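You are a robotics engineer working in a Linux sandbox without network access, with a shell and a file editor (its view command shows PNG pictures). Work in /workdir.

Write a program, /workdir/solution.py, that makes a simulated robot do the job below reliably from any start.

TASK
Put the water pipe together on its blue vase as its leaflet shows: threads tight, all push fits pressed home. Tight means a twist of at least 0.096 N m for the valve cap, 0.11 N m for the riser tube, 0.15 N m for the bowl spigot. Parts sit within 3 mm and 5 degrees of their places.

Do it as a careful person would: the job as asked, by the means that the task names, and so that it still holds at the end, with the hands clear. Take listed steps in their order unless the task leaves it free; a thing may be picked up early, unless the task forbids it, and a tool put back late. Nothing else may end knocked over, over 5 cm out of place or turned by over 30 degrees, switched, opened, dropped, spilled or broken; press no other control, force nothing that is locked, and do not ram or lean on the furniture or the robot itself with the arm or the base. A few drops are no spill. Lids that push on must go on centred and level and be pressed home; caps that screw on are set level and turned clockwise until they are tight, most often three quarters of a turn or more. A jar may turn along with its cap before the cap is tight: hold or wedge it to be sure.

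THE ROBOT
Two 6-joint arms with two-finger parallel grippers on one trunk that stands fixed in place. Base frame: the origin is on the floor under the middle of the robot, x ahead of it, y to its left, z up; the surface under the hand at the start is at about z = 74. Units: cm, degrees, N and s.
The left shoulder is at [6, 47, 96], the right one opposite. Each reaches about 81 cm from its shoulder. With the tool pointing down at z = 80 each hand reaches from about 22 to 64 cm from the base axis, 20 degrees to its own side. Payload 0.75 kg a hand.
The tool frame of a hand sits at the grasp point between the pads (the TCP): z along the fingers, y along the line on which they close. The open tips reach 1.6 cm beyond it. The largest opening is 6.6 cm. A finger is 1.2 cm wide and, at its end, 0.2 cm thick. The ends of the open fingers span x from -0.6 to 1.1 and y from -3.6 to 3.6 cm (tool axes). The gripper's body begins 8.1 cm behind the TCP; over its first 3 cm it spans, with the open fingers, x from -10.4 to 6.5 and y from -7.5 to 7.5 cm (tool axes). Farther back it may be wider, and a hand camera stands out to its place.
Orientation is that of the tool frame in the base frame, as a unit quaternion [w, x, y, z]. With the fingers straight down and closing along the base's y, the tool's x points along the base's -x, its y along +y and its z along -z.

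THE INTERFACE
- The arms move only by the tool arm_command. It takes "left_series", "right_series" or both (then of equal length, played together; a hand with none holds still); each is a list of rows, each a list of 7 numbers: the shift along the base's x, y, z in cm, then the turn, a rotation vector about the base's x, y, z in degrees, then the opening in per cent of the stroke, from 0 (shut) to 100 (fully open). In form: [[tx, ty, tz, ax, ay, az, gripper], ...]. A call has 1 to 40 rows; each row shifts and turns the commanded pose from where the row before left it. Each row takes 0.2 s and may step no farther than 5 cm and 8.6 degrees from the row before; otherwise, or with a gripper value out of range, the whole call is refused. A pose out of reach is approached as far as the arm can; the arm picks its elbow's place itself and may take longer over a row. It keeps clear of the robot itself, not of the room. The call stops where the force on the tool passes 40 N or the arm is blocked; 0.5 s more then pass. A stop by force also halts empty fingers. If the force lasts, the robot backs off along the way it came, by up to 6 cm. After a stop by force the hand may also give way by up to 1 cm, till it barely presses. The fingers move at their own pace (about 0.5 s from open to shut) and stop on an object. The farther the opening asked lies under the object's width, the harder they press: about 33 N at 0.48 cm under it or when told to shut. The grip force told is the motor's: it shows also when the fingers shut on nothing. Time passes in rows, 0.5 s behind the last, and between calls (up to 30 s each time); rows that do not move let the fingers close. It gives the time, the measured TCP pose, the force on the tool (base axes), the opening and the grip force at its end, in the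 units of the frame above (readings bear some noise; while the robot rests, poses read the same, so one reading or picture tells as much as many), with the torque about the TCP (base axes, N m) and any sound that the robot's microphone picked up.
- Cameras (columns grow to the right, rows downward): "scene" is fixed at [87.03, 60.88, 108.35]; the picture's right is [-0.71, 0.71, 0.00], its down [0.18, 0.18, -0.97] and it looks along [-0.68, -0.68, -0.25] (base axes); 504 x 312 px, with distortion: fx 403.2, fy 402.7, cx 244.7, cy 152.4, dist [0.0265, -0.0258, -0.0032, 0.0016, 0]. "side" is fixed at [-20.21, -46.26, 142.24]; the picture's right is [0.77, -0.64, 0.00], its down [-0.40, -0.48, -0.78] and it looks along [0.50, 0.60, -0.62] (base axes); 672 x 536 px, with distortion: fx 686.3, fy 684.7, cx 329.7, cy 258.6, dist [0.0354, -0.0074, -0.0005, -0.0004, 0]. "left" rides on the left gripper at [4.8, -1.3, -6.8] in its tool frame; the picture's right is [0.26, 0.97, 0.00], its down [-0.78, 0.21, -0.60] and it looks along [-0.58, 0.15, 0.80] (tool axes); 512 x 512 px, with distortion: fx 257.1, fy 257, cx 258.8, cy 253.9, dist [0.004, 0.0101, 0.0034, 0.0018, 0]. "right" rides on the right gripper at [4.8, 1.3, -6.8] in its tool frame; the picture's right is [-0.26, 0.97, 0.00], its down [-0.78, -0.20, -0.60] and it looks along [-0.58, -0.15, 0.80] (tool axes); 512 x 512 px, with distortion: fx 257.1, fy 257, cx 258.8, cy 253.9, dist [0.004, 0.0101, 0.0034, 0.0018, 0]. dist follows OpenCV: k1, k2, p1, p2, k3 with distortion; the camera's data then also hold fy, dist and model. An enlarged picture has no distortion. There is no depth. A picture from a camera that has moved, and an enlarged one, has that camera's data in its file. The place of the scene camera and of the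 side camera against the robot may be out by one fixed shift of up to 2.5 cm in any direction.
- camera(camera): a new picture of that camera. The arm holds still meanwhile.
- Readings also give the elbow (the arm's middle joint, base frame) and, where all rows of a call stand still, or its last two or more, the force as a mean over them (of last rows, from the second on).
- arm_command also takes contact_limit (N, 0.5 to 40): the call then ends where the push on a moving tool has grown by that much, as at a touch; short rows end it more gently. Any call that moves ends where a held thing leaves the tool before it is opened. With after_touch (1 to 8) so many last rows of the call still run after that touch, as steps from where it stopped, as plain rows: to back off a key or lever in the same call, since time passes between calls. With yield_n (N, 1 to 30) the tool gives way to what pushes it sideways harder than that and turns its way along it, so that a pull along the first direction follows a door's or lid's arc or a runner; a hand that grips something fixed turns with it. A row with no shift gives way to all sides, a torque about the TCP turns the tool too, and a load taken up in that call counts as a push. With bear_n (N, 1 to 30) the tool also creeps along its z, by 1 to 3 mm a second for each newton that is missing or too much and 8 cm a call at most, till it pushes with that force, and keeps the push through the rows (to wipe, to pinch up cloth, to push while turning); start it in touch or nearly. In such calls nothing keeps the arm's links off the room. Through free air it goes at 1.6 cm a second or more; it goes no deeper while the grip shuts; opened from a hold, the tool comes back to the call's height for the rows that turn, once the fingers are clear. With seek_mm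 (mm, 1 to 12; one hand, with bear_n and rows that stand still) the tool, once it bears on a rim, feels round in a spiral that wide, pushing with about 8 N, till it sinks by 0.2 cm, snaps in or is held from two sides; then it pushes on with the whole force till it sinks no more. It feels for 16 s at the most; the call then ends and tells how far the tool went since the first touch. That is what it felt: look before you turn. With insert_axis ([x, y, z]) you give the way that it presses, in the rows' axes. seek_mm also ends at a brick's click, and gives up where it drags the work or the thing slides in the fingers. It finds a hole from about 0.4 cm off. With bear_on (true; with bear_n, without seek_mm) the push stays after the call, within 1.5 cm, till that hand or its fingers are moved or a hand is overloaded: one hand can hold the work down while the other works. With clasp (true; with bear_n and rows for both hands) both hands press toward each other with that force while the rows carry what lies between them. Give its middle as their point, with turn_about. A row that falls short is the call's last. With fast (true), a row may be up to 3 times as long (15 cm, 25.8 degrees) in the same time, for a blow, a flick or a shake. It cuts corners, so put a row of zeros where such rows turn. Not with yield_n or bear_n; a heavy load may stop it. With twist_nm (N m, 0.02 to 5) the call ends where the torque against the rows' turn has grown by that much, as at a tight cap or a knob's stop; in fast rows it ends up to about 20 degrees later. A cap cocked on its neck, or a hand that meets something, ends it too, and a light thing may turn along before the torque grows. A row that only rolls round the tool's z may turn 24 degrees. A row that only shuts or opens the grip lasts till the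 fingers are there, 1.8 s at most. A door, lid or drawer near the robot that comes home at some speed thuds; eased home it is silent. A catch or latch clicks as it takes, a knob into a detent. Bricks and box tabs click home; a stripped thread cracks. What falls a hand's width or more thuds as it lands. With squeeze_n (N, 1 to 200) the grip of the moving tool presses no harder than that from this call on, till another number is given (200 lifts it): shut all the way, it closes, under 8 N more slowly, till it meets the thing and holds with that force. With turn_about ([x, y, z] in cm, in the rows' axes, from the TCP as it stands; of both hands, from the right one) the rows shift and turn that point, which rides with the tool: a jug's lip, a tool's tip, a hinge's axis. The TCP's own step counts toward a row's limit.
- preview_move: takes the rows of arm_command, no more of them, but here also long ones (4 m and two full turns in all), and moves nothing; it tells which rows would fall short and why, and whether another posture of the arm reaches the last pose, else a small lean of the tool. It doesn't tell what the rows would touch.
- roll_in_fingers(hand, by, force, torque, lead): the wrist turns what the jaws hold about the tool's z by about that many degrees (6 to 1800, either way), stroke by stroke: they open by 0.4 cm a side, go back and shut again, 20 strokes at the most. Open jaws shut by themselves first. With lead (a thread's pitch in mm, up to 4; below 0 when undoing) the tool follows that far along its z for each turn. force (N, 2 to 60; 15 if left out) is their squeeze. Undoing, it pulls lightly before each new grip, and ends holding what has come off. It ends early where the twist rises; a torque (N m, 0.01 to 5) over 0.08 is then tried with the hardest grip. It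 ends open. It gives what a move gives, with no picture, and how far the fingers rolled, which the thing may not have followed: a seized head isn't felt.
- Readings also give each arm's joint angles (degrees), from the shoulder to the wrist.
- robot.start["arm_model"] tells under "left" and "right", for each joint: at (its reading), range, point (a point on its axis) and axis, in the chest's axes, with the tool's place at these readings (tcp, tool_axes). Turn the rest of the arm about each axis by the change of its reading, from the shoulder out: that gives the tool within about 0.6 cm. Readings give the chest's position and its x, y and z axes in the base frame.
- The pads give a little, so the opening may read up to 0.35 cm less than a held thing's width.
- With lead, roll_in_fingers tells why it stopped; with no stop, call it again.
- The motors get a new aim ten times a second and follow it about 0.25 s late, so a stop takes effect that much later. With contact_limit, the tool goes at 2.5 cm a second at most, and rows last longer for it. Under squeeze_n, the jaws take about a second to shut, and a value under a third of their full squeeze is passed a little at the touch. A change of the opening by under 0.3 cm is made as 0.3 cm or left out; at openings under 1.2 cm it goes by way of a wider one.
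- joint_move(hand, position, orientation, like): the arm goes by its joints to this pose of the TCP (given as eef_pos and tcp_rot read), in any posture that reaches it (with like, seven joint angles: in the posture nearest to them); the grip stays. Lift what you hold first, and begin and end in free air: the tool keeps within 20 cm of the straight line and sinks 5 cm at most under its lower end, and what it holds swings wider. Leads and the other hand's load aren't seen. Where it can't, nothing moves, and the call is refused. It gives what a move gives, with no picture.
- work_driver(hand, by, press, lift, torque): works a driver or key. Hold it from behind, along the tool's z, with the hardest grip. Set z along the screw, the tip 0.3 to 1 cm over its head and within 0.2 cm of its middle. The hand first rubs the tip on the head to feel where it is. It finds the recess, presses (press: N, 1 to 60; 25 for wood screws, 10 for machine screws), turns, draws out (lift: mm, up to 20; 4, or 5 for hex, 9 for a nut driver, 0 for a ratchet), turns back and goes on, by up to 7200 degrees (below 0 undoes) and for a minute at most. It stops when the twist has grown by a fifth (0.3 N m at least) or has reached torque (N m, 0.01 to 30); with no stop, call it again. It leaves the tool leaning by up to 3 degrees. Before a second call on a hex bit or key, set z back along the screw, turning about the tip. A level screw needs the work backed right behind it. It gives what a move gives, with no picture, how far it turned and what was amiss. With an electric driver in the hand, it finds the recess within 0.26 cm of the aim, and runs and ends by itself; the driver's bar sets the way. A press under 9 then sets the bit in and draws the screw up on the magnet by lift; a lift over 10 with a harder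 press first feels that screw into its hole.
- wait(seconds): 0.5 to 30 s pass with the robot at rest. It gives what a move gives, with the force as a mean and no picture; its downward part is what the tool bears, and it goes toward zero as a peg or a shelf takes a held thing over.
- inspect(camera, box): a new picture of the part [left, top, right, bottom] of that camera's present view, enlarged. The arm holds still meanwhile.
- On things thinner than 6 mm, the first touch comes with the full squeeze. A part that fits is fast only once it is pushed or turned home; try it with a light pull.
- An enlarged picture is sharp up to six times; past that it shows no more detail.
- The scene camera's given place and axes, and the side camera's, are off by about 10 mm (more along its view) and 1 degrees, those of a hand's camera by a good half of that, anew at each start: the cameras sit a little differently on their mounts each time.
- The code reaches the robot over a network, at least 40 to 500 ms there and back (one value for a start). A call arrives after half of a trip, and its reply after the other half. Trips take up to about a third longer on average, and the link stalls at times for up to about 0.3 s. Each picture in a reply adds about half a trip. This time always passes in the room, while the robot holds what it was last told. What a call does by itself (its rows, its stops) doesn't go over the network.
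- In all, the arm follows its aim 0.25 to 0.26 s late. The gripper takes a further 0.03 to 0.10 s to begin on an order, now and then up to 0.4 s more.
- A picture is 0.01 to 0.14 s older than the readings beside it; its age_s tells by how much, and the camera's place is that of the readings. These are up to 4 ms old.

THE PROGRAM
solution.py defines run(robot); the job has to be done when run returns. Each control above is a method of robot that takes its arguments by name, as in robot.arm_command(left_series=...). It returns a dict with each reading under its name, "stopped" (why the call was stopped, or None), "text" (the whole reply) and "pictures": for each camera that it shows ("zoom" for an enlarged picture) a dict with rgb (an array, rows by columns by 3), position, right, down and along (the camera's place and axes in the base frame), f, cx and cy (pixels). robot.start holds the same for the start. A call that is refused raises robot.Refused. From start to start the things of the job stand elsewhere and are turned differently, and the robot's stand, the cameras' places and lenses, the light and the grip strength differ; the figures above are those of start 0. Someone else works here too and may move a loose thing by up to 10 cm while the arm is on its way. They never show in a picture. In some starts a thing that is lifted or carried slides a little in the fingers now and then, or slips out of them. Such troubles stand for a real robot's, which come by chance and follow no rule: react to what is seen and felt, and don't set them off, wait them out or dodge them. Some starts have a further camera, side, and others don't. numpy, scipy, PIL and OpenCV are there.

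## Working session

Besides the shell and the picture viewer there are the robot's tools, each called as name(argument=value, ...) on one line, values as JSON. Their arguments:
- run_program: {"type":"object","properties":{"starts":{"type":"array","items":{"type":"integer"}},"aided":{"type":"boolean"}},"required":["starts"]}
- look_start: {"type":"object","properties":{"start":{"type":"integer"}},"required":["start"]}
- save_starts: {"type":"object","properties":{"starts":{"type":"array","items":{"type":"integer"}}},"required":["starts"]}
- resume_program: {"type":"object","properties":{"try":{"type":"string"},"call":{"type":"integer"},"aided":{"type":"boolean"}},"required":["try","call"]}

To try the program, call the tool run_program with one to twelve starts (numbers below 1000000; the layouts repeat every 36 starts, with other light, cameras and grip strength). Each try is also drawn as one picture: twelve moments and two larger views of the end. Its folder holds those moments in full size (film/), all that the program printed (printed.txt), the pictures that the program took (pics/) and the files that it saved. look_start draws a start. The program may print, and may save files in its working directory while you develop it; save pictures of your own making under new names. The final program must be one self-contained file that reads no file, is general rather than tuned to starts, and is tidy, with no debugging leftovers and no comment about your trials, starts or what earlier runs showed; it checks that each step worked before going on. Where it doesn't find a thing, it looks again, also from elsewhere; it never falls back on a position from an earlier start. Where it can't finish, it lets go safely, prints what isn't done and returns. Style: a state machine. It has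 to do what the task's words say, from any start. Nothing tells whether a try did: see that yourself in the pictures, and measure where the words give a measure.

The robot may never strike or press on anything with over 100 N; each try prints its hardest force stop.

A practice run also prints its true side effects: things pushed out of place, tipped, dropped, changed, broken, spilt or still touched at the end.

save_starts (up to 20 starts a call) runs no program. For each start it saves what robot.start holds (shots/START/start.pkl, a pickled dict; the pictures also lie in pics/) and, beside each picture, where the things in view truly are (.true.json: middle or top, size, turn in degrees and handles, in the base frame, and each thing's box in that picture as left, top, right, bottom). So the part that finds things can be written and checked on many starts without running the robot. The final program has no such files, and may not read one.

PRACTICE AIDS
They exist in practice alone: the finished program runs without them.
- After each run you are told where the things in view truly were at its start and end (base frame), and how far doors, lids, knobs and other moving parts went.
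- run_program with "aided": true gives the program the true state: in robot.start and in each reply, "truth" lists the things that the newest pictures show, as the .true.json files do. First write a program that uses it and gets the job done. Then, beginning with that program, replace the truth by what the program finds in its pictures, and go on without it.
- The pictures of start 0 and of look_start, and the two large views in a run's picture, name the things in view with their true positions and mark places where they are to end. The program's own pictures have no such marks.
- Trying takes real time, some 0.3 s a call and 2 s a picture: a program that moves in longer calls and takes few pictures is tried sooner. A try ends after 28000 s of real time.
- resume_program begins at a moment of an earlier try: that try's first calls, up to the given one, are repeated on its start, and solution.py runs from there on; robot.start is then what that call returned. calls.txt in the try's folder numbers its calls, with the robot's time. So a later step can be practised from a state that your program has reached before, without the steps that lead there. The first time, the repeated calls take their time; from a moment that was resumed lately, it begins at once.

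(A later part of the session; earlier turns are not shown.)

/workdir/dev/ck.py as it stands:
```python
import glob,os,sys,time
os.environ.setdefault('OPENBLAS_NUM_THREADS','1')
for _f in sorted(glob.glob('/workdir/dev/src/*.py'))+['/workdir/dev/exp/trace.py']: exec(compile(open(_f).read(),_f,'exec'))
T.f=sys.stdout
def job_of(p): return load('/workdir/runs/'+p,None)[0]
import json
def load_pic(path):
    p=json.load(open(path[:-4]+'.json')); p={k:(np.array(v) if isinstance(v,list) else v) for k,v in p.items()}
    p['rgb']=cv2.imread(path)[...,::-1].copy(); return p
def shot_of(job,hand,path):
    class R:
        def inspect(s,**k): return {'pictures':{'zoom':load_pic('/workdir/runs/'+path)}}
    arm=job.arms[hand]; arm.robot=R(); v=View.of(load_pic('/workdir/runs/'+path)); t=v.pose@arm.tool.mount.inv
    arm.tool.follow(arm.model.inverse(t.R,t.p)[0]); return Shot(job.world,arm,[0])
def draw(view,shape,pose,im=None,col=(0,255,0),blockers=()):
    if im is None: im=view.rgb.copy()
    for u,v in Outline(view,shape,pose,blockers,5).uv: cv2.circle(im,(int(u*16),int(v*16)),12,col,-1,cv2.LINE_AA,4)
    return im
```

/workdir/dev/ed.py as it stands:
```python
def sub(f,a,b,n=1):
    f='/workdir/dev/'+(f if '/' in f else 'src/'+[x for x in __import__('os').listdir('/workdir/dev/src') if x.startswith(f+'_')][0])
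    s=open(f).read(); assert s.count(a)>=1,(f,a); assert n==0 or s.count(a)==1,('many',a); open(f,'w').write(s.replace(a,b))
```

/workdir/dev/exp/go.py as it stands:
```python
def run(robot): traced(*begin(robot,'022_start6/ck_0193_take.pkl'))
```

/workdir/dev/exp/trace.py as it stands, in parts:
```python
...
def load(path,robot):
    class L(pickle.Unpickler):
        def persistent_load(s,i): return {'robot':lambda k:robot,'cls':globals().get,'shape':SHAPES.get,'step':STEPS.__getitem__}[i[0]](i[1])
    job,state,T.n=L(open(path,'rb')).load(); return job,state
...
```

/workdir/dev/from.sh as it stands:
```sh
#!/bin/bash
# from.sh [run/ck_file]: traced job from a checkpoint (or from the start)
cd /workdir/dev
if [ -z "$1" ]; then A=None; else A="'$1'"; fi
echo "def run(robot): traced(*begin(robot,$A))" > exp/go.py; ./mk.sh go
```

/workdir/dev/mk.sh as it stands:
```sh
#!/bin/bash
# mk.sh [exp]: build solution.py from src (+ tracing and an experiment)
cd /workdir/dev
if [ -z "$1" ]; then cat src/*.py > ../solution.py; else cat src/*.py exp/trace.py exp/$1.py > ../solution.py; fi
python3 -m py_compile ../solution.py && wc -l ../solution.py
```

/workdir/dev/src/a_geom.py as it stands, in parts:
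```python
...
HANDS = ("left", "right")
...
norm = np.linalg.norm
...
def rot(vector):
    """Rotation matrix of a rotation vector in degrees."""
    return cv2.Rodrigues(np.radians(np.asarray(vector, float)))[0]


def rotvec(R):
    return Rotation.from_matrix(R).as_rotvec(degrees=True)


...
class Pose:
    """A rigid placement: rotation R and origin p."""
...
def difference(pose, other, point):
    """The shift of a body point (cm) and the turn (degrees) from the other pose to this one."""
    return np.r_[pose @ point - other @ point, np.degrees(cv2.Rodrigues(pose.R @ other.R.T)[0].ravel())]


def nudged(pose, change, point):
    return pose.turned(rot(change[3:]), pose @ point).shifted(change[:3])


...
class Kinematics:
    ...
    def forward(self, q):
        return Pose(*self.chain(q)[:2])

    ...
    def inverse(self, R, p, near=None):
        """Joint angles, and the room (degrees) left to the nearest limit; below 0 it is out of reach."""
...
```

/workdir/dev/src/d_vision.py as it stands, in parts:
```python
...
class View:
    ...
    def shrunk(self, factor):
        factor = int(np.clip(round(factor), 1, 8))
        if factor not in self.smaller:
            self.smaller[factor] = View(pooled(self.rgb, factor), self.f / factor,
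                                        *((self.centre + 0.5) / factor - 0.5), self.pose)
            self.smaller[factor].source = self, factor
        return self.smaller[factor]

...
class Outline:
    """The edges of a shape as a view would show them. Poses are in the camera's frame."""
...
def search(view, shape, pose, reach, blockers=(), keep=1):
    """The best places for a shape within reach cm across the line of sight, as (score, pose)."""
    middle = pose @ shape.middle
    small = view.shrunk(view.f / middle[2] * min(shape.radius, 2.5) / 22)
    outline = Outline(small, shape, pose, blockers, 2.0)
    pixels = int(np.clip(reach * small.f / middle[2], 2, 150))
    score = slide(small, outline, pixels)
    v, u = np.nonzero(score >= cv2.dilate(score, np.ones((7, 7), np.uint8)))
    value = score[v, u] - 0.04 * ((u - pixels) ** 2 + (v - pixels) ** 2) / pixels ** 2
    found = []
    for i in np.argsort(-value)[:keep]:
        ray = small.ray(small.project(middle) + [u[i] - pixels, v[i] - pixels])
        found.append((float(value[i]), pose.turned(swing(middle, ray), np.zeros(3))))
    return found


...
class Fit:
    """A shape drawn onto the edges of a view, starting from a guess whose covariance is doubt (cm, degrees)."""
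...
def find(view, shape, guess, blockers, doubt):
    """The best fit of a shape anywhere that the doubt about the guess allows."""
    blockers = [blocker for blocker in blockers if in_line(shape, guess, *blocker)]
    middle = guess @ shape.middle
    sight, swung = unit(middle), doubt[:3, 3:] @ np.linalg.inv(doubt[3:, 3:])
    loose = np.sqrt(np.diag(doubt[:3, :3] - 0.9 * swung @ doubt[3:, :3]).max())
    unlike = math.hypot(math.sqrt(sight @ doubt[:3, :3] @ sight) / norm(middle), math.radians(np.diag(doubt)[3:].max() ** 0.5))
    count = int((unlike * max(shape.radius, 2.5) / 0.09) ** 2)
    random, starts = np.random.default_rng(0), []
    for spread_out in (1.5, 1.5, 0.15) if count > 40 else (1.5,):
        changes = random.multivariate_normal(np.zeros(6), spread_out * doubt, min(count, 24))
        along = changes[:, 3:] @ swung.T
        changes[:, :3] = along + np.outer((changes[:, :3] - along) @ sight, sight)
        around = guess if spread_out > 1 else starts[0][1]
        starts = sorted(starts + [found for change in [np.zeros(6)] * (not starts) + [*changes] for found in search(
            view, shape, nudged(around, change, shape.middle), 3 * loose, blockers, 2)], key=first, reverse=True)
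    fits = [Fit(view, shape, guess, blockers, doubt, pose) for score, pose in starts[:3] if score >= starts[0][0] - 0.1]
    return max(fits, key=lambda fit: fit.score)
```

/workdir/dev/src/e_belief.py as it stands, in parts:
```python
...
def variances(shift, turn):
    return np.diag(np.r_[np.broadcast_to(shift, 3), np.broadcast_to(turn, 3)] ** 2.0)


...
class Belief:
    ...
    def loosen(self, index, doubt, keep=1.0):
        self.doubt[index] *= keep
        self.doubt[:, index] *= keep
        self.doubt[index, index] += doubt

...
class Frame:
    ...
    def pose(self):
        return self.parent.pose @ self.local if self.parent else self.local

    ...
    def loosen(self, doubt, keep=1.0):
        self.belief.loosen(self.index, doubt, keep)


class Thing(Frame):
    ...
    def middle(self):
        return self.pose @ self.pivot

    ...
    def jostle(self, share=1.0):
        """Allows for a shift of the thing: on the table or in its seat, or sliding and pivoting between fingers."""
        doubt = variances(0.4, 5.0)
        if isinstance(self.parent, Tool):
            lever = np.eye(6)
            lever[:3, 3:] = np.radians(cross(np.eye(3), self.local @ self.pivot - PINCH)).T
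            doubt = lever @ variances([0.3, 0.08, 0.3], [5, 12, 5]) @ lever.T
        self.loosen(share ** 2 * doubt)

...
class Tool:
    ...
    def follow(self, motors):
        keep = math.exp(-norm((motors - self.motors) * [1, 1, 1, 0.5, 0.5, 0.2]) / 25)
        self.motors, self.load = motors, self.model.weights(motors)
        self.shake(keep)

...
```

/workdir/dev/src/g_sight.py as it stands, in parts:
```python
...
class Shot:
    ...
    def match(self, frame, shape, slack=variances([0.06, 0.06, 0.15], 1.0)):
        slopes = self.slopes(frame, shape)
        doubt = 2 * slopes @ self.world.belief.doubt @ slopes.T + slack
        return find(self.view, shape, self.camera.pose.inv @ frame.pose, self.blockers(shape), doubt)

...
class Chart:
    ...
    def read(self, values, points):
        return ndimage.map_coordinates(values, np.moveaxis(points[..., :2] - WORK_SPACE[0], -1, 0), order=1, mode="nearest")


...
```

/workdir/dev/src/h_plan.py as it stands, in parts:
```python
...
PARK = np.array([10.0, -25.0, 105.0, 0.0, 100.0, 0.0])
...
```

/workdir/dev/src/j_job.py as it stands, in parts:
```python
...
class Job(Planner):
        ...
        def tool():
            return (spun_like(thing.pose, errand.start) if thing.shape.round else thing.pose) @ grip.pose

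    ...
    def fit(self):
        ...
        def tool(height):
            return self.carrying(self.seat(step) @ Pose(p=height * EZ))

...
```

```bash
cd /workdir/dev; python3 - <<'E'
from ck import *
import ck
job=job_of('022_start6/ck_0206_fit.pkl'); w=job.world
hub=job.things['hub']; job.arms[1].tool.follow(PARK); hub.jostle(); old=ck.search; ims=[]
for p in (243,246):
  s=shot_of(job,0,f'022_start6/pics/{p}_zoom.png')
  L=[]
  def sr(view,shape,pose,reach,*a):
    r=old(view,shape,pose,reach,*a); L.append((round(r[0][0],2),rotvec(job.arms[0].tool.mount.R@pose.R@hub.local.R.T).round(0).tolist(),(r[0][1].p-pose.p).round(1).tolist(),float(round(reach,1)),float(round(Outline(view,shape,pose,a[0]).share,2)))); return r
  ck.search=sr
  f=s.match(hub,hub.shape); print(L[0]); [print(x) for x in sorted(L,reverse=True)[:6]]
  print(f.score,rotvec(job.arms[0].tool.mount.R@f.pose.R@hub.local.R.T), s.view.grain, s.view.f,(f.pose@hub.pivot))
  ims.append(draw(s.view,hub.shape,f.pose,blockers=f.blockers))
cv2.imwrite('/tmp/m.png',np.hstack(ims)[::-1,::-1,::-1])
E
```

```text
(0.34, [-0.0, -0.0, -0.0], [0.1, -0.0, -0.2], 3.0, 0.74)
(0.51, [20.0, 22.0, -11.0], [0.0, -0.0, 3.0], 3.0, 0.56)
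(0.5, [20.0, 28.0, -8.0], [-1.5, -0.0, 2.0], 3.0, 0.54)
(0.48, [27.0, 23.0, -6.0], [-1.2, 0.2, 1.9], 3.0, 0.52)
(0.47, [26.0, 18.0, -11.0], [-1.3, 0.5, 2.0], 3.0, 0.56)
(0.47, [20.0, 22.0, -9.0], [0.3, 0.0, 3.2], 3.0, 0.59)
(0.46, [24.0, 18.0, -11.0], [-1.3, 0.5, 1.8], 3.0, 0.57)
0.10824664262830674 [ -3.85   6.34 -11.04] 0.46050691698203905 260.4 [-1.29 -2.64  4.91]
(0.4, [-0.0, -0.0, -0.0], [0.2, -0.0, -0.2], 3.0, 0.74)
(0.53, [-6.0, 32.0, 5.0], [0.7, 0.2, 0.1], 3.0, 0.51)
(0.53, [-8.0, 31.0, 0.0], [0.6, 0.1, 0.0], 3.0, 0.55)
(0.53, [-9.0, 36.0, 6.0], [0.6, 0.2, 0.2], 3.0, 0.47)
(0.53, [-11.0, 31.0, 0.0], [0.5, 0.1, 0.0], 3.0, 0.55)
(0.53, [-12.0, 24.0, 6.0], [0.1, 0.1, -0.2], 3.0, 0.55)
(0.52, [-8.0, 34.0, 4.0], [0.6, 0.2, 0.1], 3.0, 0.51)
0.13496006032628147 [-16.    35.46   1.17] 0.707810620438057 260.4 [ 1.07 -6.09  3.9 ]
```

```bash
cd /workdir/dev; python3 - <<'E'
from ed import sub
sub('d','small = view.shrunk(view.f / middle[2] * min(shape.radius, 2.5) / 22)','small = view.shrunk(view.f / max(norm(middle), 2.5 * shape.radius) * min(shape.radius, 2.5) / 22)')
s=open('src/d_vision.py').read()
a=s.index('    random, starts = np.random')
s=s[:a]+'''    random, fits = np.random.default_rng(0), []
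    for scale in (1.5, 0.4, 0.15, 0.05) if count > 40 else (1.5,):
        changes = random.multivariate_normal(np.zeros(6), scale * doubt, min(count, 24 if scale > 1 else 12))
        along = changes[:, 3:] @ swung.T
        changes[:, :3] = along + np.outer((changes[:, :3] - along) @ sight, sight)
        around = guess if scale > 0.3 else fits[0].pose
        starts = sorted((found for change in [np.zeros(6), *changes] for found in search(
            view, shape, nudged(around, change, shape.middle), 3 * loose * min(scale, 1) ** 0.5, blockers, 2)), key=first)
        fits += [Fit(view, shape, guess, blockers, doubt, pose) for score, pose in starts[-3:] if score >= starts[-1][0] - 0.1]
        fits.sort(key=lambda fit: -fit.score)
        if fits[0].score > 0.62:
            break
    return fits[0]
'''
s=s.replace('- 0.9 * swung @','- 0.97 * swung @')
open('src/d_vision.py','w').write(s)
sub('e','variances([0.3, 0.08, 0.3], [5, 12, 5])','variances([0.25, 0.08, 0.25], [5, 8, 5])')
E
cat > /tmp/t.py <<'E'
import sys; sys.path.insert(0,'.')
from ck import *
job=job_of('022_start6/ck_0206_fit.pkl'); w=job.world
hub=job.things['hub']; job.arms[1].tool.follow(PARK); hub.loosen(variances(.05,1),0); hub.jostle(); ims=[]
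for p in (243,246):
  s=shot_of(job,0,f'022_start6/pics/{p}_zoom.png'); t=time.time()
  f=s.match(hub,hub.shape)
  print(f.score,rotvec(job.arms[0].tool.mount.R@f.pose.R@hub.local.R.T), time.time()-t)
  ims.append(draw(s.view,hub.shape,f.pose,blockers=f.blockers))
cv2.imwrite('/tmp/m.png',np.hstack(ims)[::-1,::-1,::-1])
E
python3 /tmp/t.py
```

```text
0.5498485544243191 [-14.69 -16.88  -0.82] 0.7350070476531982
0.52190444468869 [-14.53  -4.4    0.79] 0.6209344863891602
```

```bash
cd /workdir/dev; sed -i 's/\[0.25, 0.08, 0.25\], \[5, 8, 5\]/[0.25, 0.08, 0.25], [7, 8, 4]/' src/e_belief.py; ./from.sh 022_start6/ck_0193_take.pkl
```

```text
2168 ../solution.py
```

resume_program(try="019_start6", call=193, aided=true)

```text
start 6: the program ran to its end; ended at 396 s after 80 calls; force stops 0; side effects: wp ball is still touched; picture: runs/023_start6/film.png
truly, at the start (base frame, cm): water pipe vase middle [40.8, -13.7, 79.2], turned -88.0 degrees; valve ball middle [38.5, 5.5, 76.8], turned -90.0 degrees; brass collar middle [57.4, -13.8, 75.3], turned 17.0 degrees; green stem bead middle [35.8, -40.1, 75.5], turned -179.0 degrees; coal dish middle [53.2, -31.2, 74.8], turned 87.0 degrees; coal lid middle [39.1, -26.6, 75.6], turned -111.0 degrees; large white seal middle [48.1, -2.7, 75.2], turned 95.0 degrees; water pipe hub middle [50.0, 9.4, 76.6], turned 72.0 degrees; valve cap middle [55.7, -4.0, 75.0], turned -15.0 degrees; small black seal middle [53.1, 19.0, 74.9], turned -11.0 degrees; hose spigot middle [24.7, -38.2, 74.9], turned -95.0 degrees; riser tube middle [22.6, -17.3, 75.0], turned 115.0 degrees; bowl spigot middle [27.5, 15.9, 75.4], turned -9.0 degrees; orange bowl seal middle [42.4, -35.4, 75.0], turned -72.0 degrees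; clay pipe head middle [26.9, -29.3, 76.6], turned -14.0 degrees; oak cap rail middle [40.5, 24.9, 75.3], turned 0.0 degrees
truly, at the end (base frame, cm): water pipe vase middle [40.7, -13.7, 79.2], turned -88.0 degrees; valve ball middle [38.3, -16.9, 89.4], turned -86.0 degrees; brass collar middle [57.4, -13.8, 75.3], turned 17.0 degrees; green stem bead middle [35.8, -40.1, 75.5], turned -179.0 degrees; coal dish middle [53.2, -31.2, 74.8], turned 87.0 degrees; coal lid middle [39.1, -26.6, 75.6], turned -111.0 degrees; large white seal middle [40.7, -13.7, 84.2], turned 29.0 degrees; water pipe hub middle [40.7, -13.7, 83.0], turned 50.0 degrees; valve cap middle [55.7, -4.0, 75.0], turned -15.0 degrees; small black seal middle [53.1, 19.0, 74.9], turned -11.0 degrees; hose spigot middle [24.7, -38.2, 74.9], turned -95.0 degrees; riser tube middle [22.6, -17.3, 75.0], turned 115.0 degrees; bowl spigot middle [27.5, 15.9, 75.4], turned -9.0 degrees; orange bowl seal middle [42.4, -35.4, 75.0], turned -72.0 degrees; clay pipe head middle [26.9, -29.3, 76.6], turned -14.0 degrees; water pipe leaflet middle [73.2, -17.8, 87.3], turned -88.0 degrees
```

```bash
cd /workdir/dev; ./lg 023
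```

```text
193 STATE take hub 0s cpu 0
194 l 19 [57.07 14.01 82.9] F [-8.5 3.4 1.7] Mz 0.08 w 3.8 0.0 
195 l hub ok 0.57 0.78 0 [50.12 9.59 76.55] t89.8 TRUE [50.0 9.4 76.6] t90 y72
196 l 6 [56.49 12.78 80.47] F [-9.9 5.7 1.1] Mz -0.06 w 3.8 0.0 miss [-2.5 0.1 0.7]
197 l hub ok 0.55 0.82 0 [50.13 9.58 76.56] t89.9 TRUE [50.0 9.4 76.6] t90 y72
198 l 3 [56.82 12.08 78.82] F [-10.9 5.9 2.4] Mz -0.02 w 3.8 0.0 miss [0.3 -0.8 -0.9]
199 l 3 [56.7 11.89 78.32] F [1.3 -0.3 2.2] Mz -0.06 w 3.8 0.1 miss [-0.8 -0.4 -0.4]
200 l 1 [56.88 12.3 78.24] F [-5.1 4.2 3.4] Mz -0.11 w 2.2 33.0 
201 l 7 [57.12 12.34 82.75] F [8.7 -3.3 -5.9] Mz -0.03 w 2.2 32.8 miss [2.3 -0. 0.]
202 l hub ok 0.55 0.7 2 [50.42 9.81 81.2] t90.3 loc [11.97 -3.78 1.73] TRUE [50.4 9.6 81.2] t90 y72
202 STATE fit hub 270s cpu 4
203 r 14 [28.48 -43.58 110.81] F [3.5 2.6 2.5] Mz -0.1 w 4.3 0.1 
204 l 22 [42.44 -9.37 98.66] F [0.4 -0.9 -0.4] Mz 0.02 w 2.2 32.9 
205 l hub ok 0.55 0.7 0 [40.19 -13.49 93.19] t1.7 loc [11.98 -3.8 1.65] TRUE [40.2 -13.7 93.2] t1 y50
206 r 12 [43.98 -20.5 88.16] F [-5. -2.2 1.8] Mz 0.17 w 6.61 0.1 
207 r white seal ok 0.82 0.85 1 [40.79 -13.61 84.18] t0.2 loc [0.01 -0.01 8.93] TRUE [40.7 -13.7 84.2] t0 y29
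207 r hub ok 0.62 0.33 1 [40.22 -13.49 93.06] t1.7 loc [11.98 -3.8 1.65] TRUE [40.2 -13.6 93.1] t2 y50
208 l 3 [42.91 -9.4 98.08] F [-4.2 6.4 -0.6] Mz 0.0 w 2.2 33.2 miss [0.9 0.1 1.9]
209 l 3 [42.98 -9.34 98.04] F [0.4 -1. 0.6] Mz -0.03 w 2.2 33.1 miss [1.6 0.8 1.5]
210 l 2 [42.9 -9.33 97.6] F [0.9 -1.7 -1.5] Mz 0.01 w 2.2 33.0 miss [0.9 0.8 -3.]
211 l 4 [42.74 -9.43 97.65] F [-0.5 2.2 -3.6] Mz 0.05 w 2.2 32.2 miss [-0.7 -0.2 -2.5]
212 r 2 [44.1 -20.37 87.89] F [-3.5 -1.9 0.2] Mz 0.0 w 6.61 0.0 
213 r white seal ok 0.84 0.82 2 [40.8 -13.6 84.19] t0.2 loc [0.01 -0.01 8.94] TRUE [40.7 -13.7 84.2] t0 y29
213 r hub ok 0.58 0.37 1 [40.66 -13.64 92.29] t0.3 loc [11.98 -3.8 1.66] TRUE [40.6 -13.8 92.3] t0 y51
214 l 10 [42.7 -9.48 91.17] F [-4.2 6. 1.5] Mz -0.02 w 2.2 32.4 miss [-0.9 -0.1 4.8]
215 l 2 [42.55 -9.6 90.67] F [-4. 4.8 1.1] Mz 0.04 w 2.2 33.2 miss [-2.4 -1.4 -0.]
216 l 4 [42.94 -9.36 90.49] F [3.2 -4.5 -8.3] Mz -0.01 w 2.2 32.6 miss [1.7 0.9 -2.]
217 l 3 [42.8 -9.37 90.36] F [5.3 -6.6 -7.9] Mz -0.04 w 2.2 33.2 miss [0.3 1.1 -3.5]
218 l 3 [42.75 -9.47 90.57] F [0.5 0.9 -6.9] Mz 0.01 w 2.2 32.8 miss [-0.4 0. -1.3]
219 l hub ok 0.53 0.7 0 [40.68 -13.55 85.16] t0.5 loc [11.97 -3.79 1.65] TRUE [40.7 -13.7 85.2] t0 y50
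220 r white seal ok 0.76 0.6 2 [40.8 -13.61 84.18] t0.2 loc [0.01 -0.01 8.94] TRUE [40.7 -13.7 84.2] t0 y29
220 r hub ok 0.59 0.87 2 [40.69 -13.55 85.25] t0.6 loc [11.97 -3.79 1.63] TRUE [40.7 -13.7 85.3] t0 y50
221 l 4 [42.71 -9.5 91.02] F [-1.8 4. 0.3] Mz -0.05 w 2.2 32.4 miss [0.2 -0.8 6.3]
222 l 2 [42.72 -9.45 90.49] F [-3.3 5.2 1.1] Mz -0.01 w 2.2 33.1 miss [-0.1 -0.2 1.1]
223 l 2 [42.57 -9.52 90.36] F [1. -0.5 -3.5] Mz 0.01 w 2.2 33.0 miss [-1.6 -1.1 -0.4]
224 l 2 [42.82 -9.39 90.31] F [4.1 -3.8 -4.8] Mz -0.05 w 2.2 32.9 miss [1.2 0.5 -0.9]
225 l 2 [42.83 -9.37 90.32] F [3.4 -4.1 -5.9] Mz 0.08 w 2.2 32.9 miss [1.3 0.6 -0.8]
226 l 2 [42.69 -9.46 90.42] F [2.5 -4.1 -5.3] Mz 0.04 w 2.2 33.5 miss [-0.3 -0.2 0.3]
227 l 9 [42.65 -9.35 89.77] F [-2.6 4.9 2.] Mz -0.01 w 2.2 32.7 miss [-0.7 0.6 2.9]
228 r white seal ok 0.79 0.51 0 [40.76 -13.58 84.19] t0.2 loc [0.01 -0.01 8.94] TRUE [40.7 -13.7 84.2] t0 y29
228 r hub ok 0.57 0.85 0 [40.65 -13.5 84.45] t0.2 loc [12. -3.82 1.52] TRUE [40.6 -13.7 84.4] t1 y50
229 l 3 [42.72 -9.36 88.8] F [-3.8 5.6 1.3] Mz 0.06 w 2.2 33.1 miss [0.1 0.7 3.6]
230 r white seal ok 0.84 0.3 0 [40.76 -13.58 84.18] t0.1 loc [0.01 -0.01 8.94] TRUE [40.7 -13.7 84.2] t0 y29
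230 r hub ok 0.52 0.8 0 [40.74 -13.53 83.49] t0.2 loc [12.01 -3.84 1.46] TRUE [40.7 -13.7 83.5] t1 y50
231 l 1 [42.72 -9.38 88.82] F [-1.5 2.7 1.3] Mz -0.05 w 3.29 0.0 
232 l 6 [40.74 -5.99 88.71] F [2.3 -4.7 -4.6] Mz 0.04 w 3.29 0.2 miss [-0.4 -0.7 4.7]
233 r white seal ok 0.82 0.3 1 [40.77 -13.59 84.18] t0.2 loc [0.01 -0.01 8.94] TRUE [40.7 -13.7 84.2] t0 y29
233 r hub ok 0.55 0.83 4 [40.75 -13.58 83.14] t0.4 loc [0.07 -0.01 -5.85] TRUE [40.7 -13.7 83.1] t0 y50
233 STATE fasten hub 323s cpu 12
233 STATE press hub 323s cpu 12
234 r 17 [40.76 -12.89 93.07] F [1.2 0.7 -3.6] Mz -0.1 w 3.49 0.0 
235 r hub ok 0.62 0.99 1 [40.75 -13.57 83.11] t0.2 loc [0.04 -0.02 -5.88] TRUE [40.7 -13.7 83.1] t0 y50
236 r 5 [40.76 -12.93 90.92] F [-0.2 1.2 2.3] Mz -0.01 w 2.39 0.0 miss [-1.2 -0.2 -2.1]
237 r 3 [40.96 -12.77 91.25] F [-5.8 -6. -1.] Mz -0.05 w 2.39 0.0 miss [0.7 1.2 1.2]
238 r 3 [41. -13.01 91.01] F [4.3 6.4 -0.4] Mz -0.06 w 2.39 0.0 miss [1. -0.9 -1.3]
239 r 3 [40.99 -13.03 91.01] F [5.1 5.7 -1.2] Mz 0.06 w 2.39 0.1 miss [0.8 -1.1 -1.2]
240 r 2 [40.94 -12.98 91.11] F [6.3 4.7 -0.5] Mz 0.07 w 2.39 0.0 miss [0.4 -0.9 -0.4]
241 r 10 [40.84 -12.92 89.42] F [0.7 0.1 2.1] Mz 0.01 w 2.39 0.0 miss [-0.4 -0. 3.2]
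242 r 3 [40.74 -12.97 89.31] F [0. -0.3 2.] Mz -0.01 w 2.39 0.2 
243 r 4 [40.66 -13.03 89.16] F [3. 2.7 10.2] Mz 0.0 w 2.41 0.1 
244 r 5 [40.65 -13.05 89.15] F [0. -1.5 16.] Mz -0.09 w 2.41 0.1 
245 r 4 [40.68 -13.08 89.07] F [2.1 1.1 23.1] Mz -0.08 w 2.41 0.1 {'heard': 'snap'}
246 r 10 [40.6 -13.12 89.1] F [-0.1 -0.6 -1.] Mz 0.02 w 2.39 0.2 
247 r 8 [40.92 -12.89 94.02] F [0.6 0.2 -2.9] Mz -0.1 w 2.39 0.0 miss [0.1 0.1 3.5]
248 l white seal ok 0.76 0.45 1 [40.76 -13.6 84.18] t0.2 loc [0.02 -0.02 8.93] TRUE [40.7 -13.7 84.2] t0 y29
248 l hub ok 0.6 0.44 1 [40.76 -13.59 82.96] t0.3 loc [0. -0.01 -6.02] TRUE [40.7 -13.7 83.0] t0 y50
248 STATE confirm hub 351s cpu 13
248 STATE choose ball 351s cpu 13
248 ERRAND right ball 6.35 fit [0. 0.8] tilts 22.83 23.98
248 STATE take ball 351s cpu 14
249 l 25 [27.42 43.38 111.11] F [2.8 -1.2 2.5] Mz 0.08 w 3.29 0.0 
250 r 10 [36.8 4.43 83.03] F [-2.2 -6.9 0.7] Mz 0.06 w 2.7 0.1 
251 r ball ok 0.78 1.0 1 [38.48 5.61 76.83] t1.4 TRUE [38.5 5.5 76.8] t0 y-90
252 r 6 [37.41 5.37 80.1] F [-4.3 -6.7 2.7] Mz -0.05 w 2.7 0.1 miss [-1.1 1. -1.1]
253 r ball ok 0.71 1.0 0 [38.47 5.63 76.83] t0.7 TRUE [38.5 5.5 76.8] t0 y-90
254 r 3 [37.81 5.78 78.7] F [-5.1 -6.7 1.9] Mz 0.03 w 2.7 0.0 miss [0.6 -0.5 -0.4]
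255 r 2 [37.93 6.06 78.11] F [-3.6 -7. 1.9] Mz 0.14 w 2.7 0.0 miss [0.8 0.1 -0.5]
256 r 1 [37.95 6.24 78.23] F [-0.7 -2.8 2.3] Mz 0.01 w 1.03 32.9 
257 r 7 [37.97 6.22 82.6] F [1.5 0.5 -4.1] Mz 0.09 w 1.03 32.1 miss [-0.6 -0.1 -1.2]
258 r ball ok 0.78 0.71 1 [38.53 5.68 81.33] t3.6 loc [0.65 0.05 1.83] TRUE [38.6 5.6 81.3] t4 y-90
258 STATE fit ball 370s cpu 14
259 r 12 [37.83 -16.36 93.24] F [4. 5.1 -1.] Mz -0.06 w 1.03 32.3 
260 r hub ok 0.59 0.68 0 [40.76 -13.58 82.96] t0.2 loc [0.01 -0.01 -6.02] TRUE [40.7 -13.7 83.0] t0 y50
260 r ball ok 0.78 0.63 7 [38.26 -16.64 91.86] t21.3 loc [0.37 0.05 1.98] TRUE [38.2 -16.8 91.9] t1 y-87
261 l 18 [37.62 -9.31 92.54] F [-4.8 6.9 1.] Mz -0.12 w 6.61 0.1 
262 l hub ok 0.61 0.29 3 [40.76 -13.55 82.97] t0.0 loc [0.05 -0.02 -6.02] TRUE [40.7 -13.7 83.0] t0 y50
262 l ball ok 0.75 0.38 3 [38.12 -16.68 92.] t20.6 loc [0.44 0.05 1.86] TRUE [38.2 -16.9 91.9] t1 y-87
263 r 5 [38.33 -16.02 91.8] F [-3.3 -5.1 -1.1] Mz 0.1 w 1.03 32.8 miss [1.4 -0.6 1.7]
264 r 2 [38.2 -15.89 91.61] F [-2.7 -3.2 0.] Mz -0.04 w 1.03 33.0 miss [-0.1 1. -0.2]
265 l 14 [31.29 -13.14 88.95] F [-1.6 7.6 3.1] Mz -0.14 w 6.61 0.1 
266 l hub ok 0.63 0.2 2 [40.74 -13.53 82.97] t0.2 loc [0.04 -0.04 -6.02] TRUE [40.7 -13.7 83.0] t0 y50
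266 l ball ok 0.67 0.48 2 [38.05 -16.62 90.38] t0.9 loc [0.45 0.05 1.88] TRUE [38.1 -16.8 90.4] t22 y-85
267 r 3 [38. -16.06 90.85] F [4.7 5.2 -1.3] Mz 0.02 w 1.03 33.1 miss [-2. -1.3 -3.5]
268 r 3 [38.22 -15.87 91.19] F [0.9 0.3 -3.6] Mz 0.05 w 1.03 32.7 miss [0.3 0.5 -0.1]
269 r hub ok 0.6 0.35 8 [40.74 -13.54 82.99] t0.4 loc [0.03 -0.05 -6.01] TRUE [40.7 -13.7 83.0] t0 y50
269 r ball ok 0.78 0.67 1 [38.12 -16.71 89.93] t1.9 loc [0.5 0.05 1.82] TRUE [38.2 -16.8 89.9] t21 y-85
270 l hub ok 0.65 0.19 1 [40.74 -13.53 82.99] t0.4 loc [0.03 -0.05 -6.01] TRUE [40.7 -13.7 83.0] t0 y50
271 r 3 [38.22 -16.06 91.06] F [4.2 4. -1.3] Mz -0.01 w 1.03 33.3 miss [-0.2 -0.6 0.5]
272 r 7 [38.29 -15.99 90.72] F [-0.8 0.7 3.4] Mz -0.01 w 1.03 33.0 miss [0.6 -0.1 2.8]
273 l hub ok 0.62 0.16 1 [40.73 -13.52 82.99] t0.4 loc [0.02 -0.05 -6.01] TRUE [40.7 -13.7 83.0] t0 y50
273 l ball None 0.87 0.17 -1 [38.12 -16.71 89.44] t1.0 loc [0.5 0.05 1.82] TRUE [38.3 -16.9 89.4] t19 y-86
273 Traceback (most recent call last):
 File "solution.py" line 2150 in traced
 try: state=state()
 ~~~~~^^
 File "solution.py" line 1991 in fit
 raise Trouble(f"the {thing.name} did not go in")
<run_path>.Trouble: the ball did not go in
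```

```bash
cd /workdir/dev; cat > mv.py <<'E'
from ck import *
def moves(run):
    out=[]; f=open(f'/workdir/runs/{run}/moves.pk','rb')
    while 1:
        try: out.append(pickle.load(f))
        except EOFError: return out
if __name__=='__main__':
  job=job_of('023_start6/ck_0193_take.pkl')
  for hand,arm in zip(HANDS,job.arms):
    cmd=None
    for n,h,t0,t1,a,aims,m0,m1,sense,l0,l1,who,free in moves('023_start6'):
        if h!=hand: continue
        M=arm.model
        if cmd is None: cmd=M.forward(a)
        d=difference(M.forward(aims[-1]),M.forward(a),np.zeros(3)); cmd=Pose(rot(d[3:])@cmd.R,cmd.p+d[:3]); c=M.inverse(cmd.R,cmd.p,m1)[0]
        if abs(m1-m0).max()<30 and (hand=='right' or n<233): print(n,h[0],who[:4],'daim',(aims[-1]-a)[:5],'dq',(m1-m0)[:5],'pos/drag',((c-l1[0])/l1[1])[:5].round(1),'bel',sense[:5].round(1))
    print(l1[1])
E
python3 mv.py | sed -e 's/  */ /g' -e 's/\[ /[/g' -e 's/ \]/]/g'
```

```text
196 l move daim [1.71 3.53 -2.18 -0.23 -1.22] dq [1.36 2.56 -0.4 -0. -2.09] pos/drag [1.1 1.7 -3.4 -0.5 9.7] bel [0.8 1. -1. -0.5 -0.7]
198 l move daim [0.42 3.53 -4.07 -0.17 0.89] dq [0.46 4.36 -5.54 -0.24 1.62] pos/drag [1. 0.9 -0.9 0.2 2.6] bel [0.8 1. -1. -0.5 0.8]
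199 l move daim [0.16 0.07 1.75 0.15 -1.41] dq [0.25 0.1 0.81 0.01 -1.17] pos/drag [0.7 0.8 0.9 1.6 0.2] bel [0.8 1. 0.8 0.2 -1.]
200 l set_ daim [0. 0. 0. 0. 0.] dq [-0.41 0.11 -0.09 -0.09 0.2] pos/drag [2.2 0.7 1.1 2.5 -1.9] bel [0.8 1. 0.8 0.2 -1.]
201 l move daim [-0.46 -5.4 -3.03 -0.75 5.36] dq [-0.02 -3.35 -2.13 -0.99 4.68] pos/drag [0.5 -1.2 -0.6 3.9 5.7] bel [0.7 -1. -1. -0.6 1.]
208 l move daim [-0.41 1.85 -1.78 1.19 -2.47] dq [-0.22 1.74 -0.95 0.8 -2.57] pos/drag [0. 0.3 -0.9 3.7 0.4] bel [-0.1 1. -0.8 0.9 -1.]
209 l move daim [0.27 0.02 0.99 0.19 0.22] dq [-0.01 -0.01 0.09 0.32 -0.01] pos/drag [1.1 0.3 0.7 2.6 2.5] bel [0.5 1. 0.5 0.9 0.1]
210 l move daim [0.13 0.03 0.09 -0.25 0.16] dq [0.01 0.09 0.2 -0.21 0.49] pos/drag [1.5 0.3 0.5 2.2 -0.8] bel [0.5 1. 0.5 -0.3 0.5]
211 l move daim [0.11 -0.66 -0.72 0.17 -0.49] dq [0.2 0.01 0.01 0.21 -0.2] pos/drag [1.1 -0.5 -0.8 1.6 -3.5] bel [0.5 0.3 -0.5 0.5 -0.6]
214 l move daim [-0.26 9.97 -2.03 0.85 -7.86] dq [0.08 8.89 -1.61 1.2 -7.92] pos/drag [-0.2 0.6 -1.1 -2. -4.6] bel [-0.2 1. -0.9 0.6 -1.]
215 l move daim [-0.23 0.52 -0.24 -0.49 0.18] dq [0.01 0.75 -0.36 -0.6 -0.48] pos/drag [-1. 0.4 -0.9 -0.7 1.9] bel [-0.5 1. -0.9 -0.6 -0.1]
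216 l move daim [-0.16 -1.63 0.7 0.36 0.65] dq [-0.38 -0.01 -0. -0.01 0.59] pos/drag [-0.2 -1.4 0.3 2.9 2.7] bel [-0.5 -0.6 0.1 0.6 0.7]
217 l move daim [0.51 -0.22 0.3 0.25 -0.05] dq [0.21 -0.03 0.28 0.52 0.] pos/drag [0.9 -1.6 0.3 0.3 2.2] bel [0.6 -0.6 0.5 0.6 0.5]
218 l move daim [0.01 -0.19 -0.73 -0.38 -0.05] dq [-0. -0.17 -0.09 -0.42 0.12] pos/drag [0.9 -1.6 -0.9 0.6 0.7] bel [0.6 -0.6 -0.5 -0.6 0.2]
221 l move daim [0.06 1.57 -0.21 0.44 -0.95] dq [0.15 -0.03 -0.26 0.7 -0.62] pos/drag [0.6 0.2 -1. -0.7 -3.] bel [0.6 0.7 -0.8 0.7 -0.9]
222 l move daim [-0.34 0.57 0.32 -0.38 -0.21] dq [0.02 0.61 -0.02 0.14 -0.51] pos/drag [-0.7 0.2 -0.3 -5.8 -0.2] bel [-0.3 0.7 -0.3 -0.6 -0.9]
223 l move daim [-0.15 -0.5 0.45 -0.4 0.44] dq [-0.1 -0. 0.01 -1.01 0.31] pos/drag [-0.9 -0.4 0.5 0.2 1.2] bel [-0.5 0.2 0.3 -0.6 0.6]
224 l move daim [-0.01 -0.47 0.13 0.75 -0.03] dq [-0.02 0. 0. 0.99 0.21] pos/drag [-0.9 -0.9 0.7 -2.2 -1.1] bel [-0.5 -0.3 0.5 0.8 0.5]
225 l move daim [0.03 -0.24 0.05 -0.51 -0.32] dq [-0.01 0.01 0.01 0. -0.09] pos/drag [-0.7 -1.2 0.7 -7.2 -3.4] bel [-0.4 -0.5 0.5 -0.6 -0.6]
226 l move daim [0.08 -0.07 0.04 -0.37 -0.13] dq [-0.01 -0. -0.02 -0.59 -0.31] pos/drag [-0.4 -1.3 0.8 -5. -1.6] bel [-0.2 -0.5 0.5 -0.6 -0.6]
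227 l move daim [0.13 2.54 -1.01 0.42 -0.65] dq [0.03 0.91 -0.09 0.23 -1.01] pos/drag [-0. 0.6 -0.7 -3. 1.6] bel [0.2 1. -0.7 0.6 -0.8]
229 l move daim [-0.03 1.78 -1.02 0.13 -1.38] dq [-0.03 1.71 -0.88 0.27 -1.2] pos/drag [-0. 0.6 -1. -4.3 -0.4] bel [0.1 1. -1. 1. -0.9]
231 l set_ daim [0. 0. 0. 0. 0.] dq [0.01 0.07 -0.03 -0.01 -0.2] pos/drag [-0.1 0.5 -0.9 -4.3 1.6] bel [0.1 1. -1. 1. -0.9]
232 l move daim [-0.73 -5.41 12.46 -0.17 -7.59] dq [-0.5 -4. 11. -0.19 -7.71] pos/drag [-0.9 -1.7 1.9 -3.7 2.1] bel [-0.6 -1. 1. -0.5 -1.]
[0.27 0.62 0.5 0.1 0.1 0.28]
212 r move daim [0.03 0.55 -0.41 -0.35 0.43] dq [0.02 0.9 -0.88 -0.02 0.72] pos/drag [0.8 0.9 -0.2 -0.4 -3.7] bel [0.9 0.9 -0.7 -0.5 0.6]
236 r move daim [-0.28 2.62 2.76 0.03 -2.87] dq [0.02 1.2 2.29 0.04 -3.22] pos/drag [-0.9 1.2 -0.2 0.9 2.4] bel [0.5 1. 1. -0.5 -1.]
237 r move daim [-0.26 0.1 -1.46 -0.03 0.68] dq [-0. 0.28 -1.14 -0.08 0.86] pos/drag [-1.8 1. -0.9 1.4 0.6] bel [-0.2 1. -0.7 -0.5 0.7]
238 r move daim [-0.13 -1.25 1.29 0.1 -0.48] dq [-0.23 -0.01 0.52 0.07 -0.37] pos/drag [-1.5 -0.8 0.6 1.8 -0.5] bel [-0.5 -0.5 0.7 0. -0.6]
239 r move daim [0.44 -0.17 0.03 -0.04 0.04] dq [-0. -0. -0.01 -0. 0.08] pos/drag [0.2 -1.1 0.7 1.4 -1.] bel [0.5 -0.5 0.7 -0.2 -0.4]
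240 r move daim [0.17 -0.17 0.05 -0.04 -0.07] dq [0.12 -0.13 0.06 -0.17 -0.01] pos/drag [0.4 -1.1 0.7 2.8 -1.5] bel [0.5 -0.5 0.7 -0.3 -0.5]
241 r move daim [0.03 2.29 2.09 0.23 -3.33] dq [0.09 0.73 2.13 0.09 -3.28] pos/drag [0.1 1.1 0.7 4.2 -2.2] bel [0.5 1. 1. 0.5 -1.]
242 r lean daim [-0.15 0.16 -0.11 0.03 0.52] dq [-0.01 0. 0.2 0.18 -0.] pos/drag [-0.4 1.3 0.1 2.6 2.9] bel [-0. 1. 1. -0. -1.]
243 r lean daim [-0. 0.57 0.59 0.06 -0.15] dq [0.01 0.03 0.21 0.01 -0.01] pos/drag [-0.4 2. 0.9 3.1 1.5] bel [-0. 1. 1. -0. -1.]
244 r lean daim [-0. 0.89 0.68 0.05 -0.19] dq [-0.04 -0.1 0.2 0.01 -0.2] pos/drag [-0.2 3.4 1.9 3.6 1.6] bel [-0. 1. 1. -0. -1.]
245 r lean daim [-0. 0.7 0.49 0.05 -0.01] dq [-0.04 0.07 0.09 0. -0.19] pos/drag [-0.1 4.3 2.8 4. 3.4] bel [-0. 1. 1. -0. -1.]
246 r lean daim [-0.02 -3.48 -1.26 -0.09 -0.48] dq [0.02 -0. -0.08 0.01 0.3] pos/drag [-0.2 -0.6 0.2 3.1 -4.2] bel [-0. 0. 0. -0. -0.]
247 r move daim [0.2 -2.72 -6.22 -0.18 7.83] dq [0.06 -2.43 -5.64 -0.13 7.51] pos/drag [0.3 -0.9 -1.1 2.4 -0.5] bel [0.5 -1. -1. -0.5 1.]
252 r move daim [-0.73 4.98 -3.8 0.54 -0.81] dq [-0.1 5.15 -3.86 0.65 -1.06] pos/drag [-1.4 1.4 -1.7 2.3 0.5] bel [-0.5 1. -1. 1. -0.6]
254 r move daim [0.18 2.3 -1.53 -0.58 -1.21] dq [-0.01 2.61 -2.23 -0.36 -0.31] pos/drag [-0.6 1.1 -0.9 1.5 -5.7] bel [0. 1. -1. -0.6 -0.9]
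255 r move daim [0.19 0.83 -0.46 0.14 -0.74] dq [0. 0.96 -0.58 0.11 -0.81] pos/drag [0. 1. -0.6 1.8 -4.9] bel [0.5 1. -1. 0.1 -0.9]
256 r set_ daim [0. 0. 0. 0. 0.] dq [0.12 0.06 -0.22 -0.3 -0.2] pos/drag [-0.4 0.9 -0.2 4.8 -2.9] bel [0.5 1. -1. 0.1 -0.9]
257 r move daim [0.1 -5.87 -1.22 -0.52 5.28] dq [0.04 -4.27 -0.78 -0.03 5.02] pos/drag [-0.2 -1. -0.9 -0.3 -0.4] bel [0.3 -1. -0.8 -0.5 1.]
263 r move daim [4.92 12.47 -17.41 -12.71 23.71] dq [4.32 11.33 -16.5 -12.67 23.28] pos/drag [0.3 1.2 -0.8 3.5 -0.] bel [1. 1. -1. -1. 1.]
264 r move daim [0.1 0.24 -0.03 0.34 0.14] dq [0.07 0.37 -0.21 0.49 0.2] pos/drag [0.4 1. -0.5 2. -0.7] bel [1. 1. -1. 0.5 1.]
267 r move daim [-0.24 -1.43 2.52 -0.28 -2.37] dq [0.01 -0.21 2. -0.2 -2.28] pos/drag [-0.6 -1. 0.7 1.2 -2.4] bel [0.3 -0.7 1. -0.5 -1.]
268 r move daim [-0.28 -0.2 -1.21 0.05 0.06] dq [0. -0.1 -0.52 -0.1 0.08] pos/drag [-1.7 -1.2 -0.7 2.8 -2.6] bel [-0.5 -0.7 -0.6 -0.3 -0.7]
271 r move daim [-0.96 -0.37 1.71 1.96 -1.39] dq [-0.77 -0.47 1.01 1.78 -1.23] pos/drag [-2.1 -0.8 0.5 5.4 -2.4] bel [-0.8 -0.6 0.9 1. -1.]
272 r move daim [-0.02 1.46 0.35 0.1 -0.92] dq [-0.16 0.1 0.58 0.29 -1.22] pos/drag [-1.6 1.3 0.1 3.4 0.7] bel [-0.8 0.8 0.9 1. -1.]
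[0.27 0.62 0.5 0.1 0.1 0.28]
```

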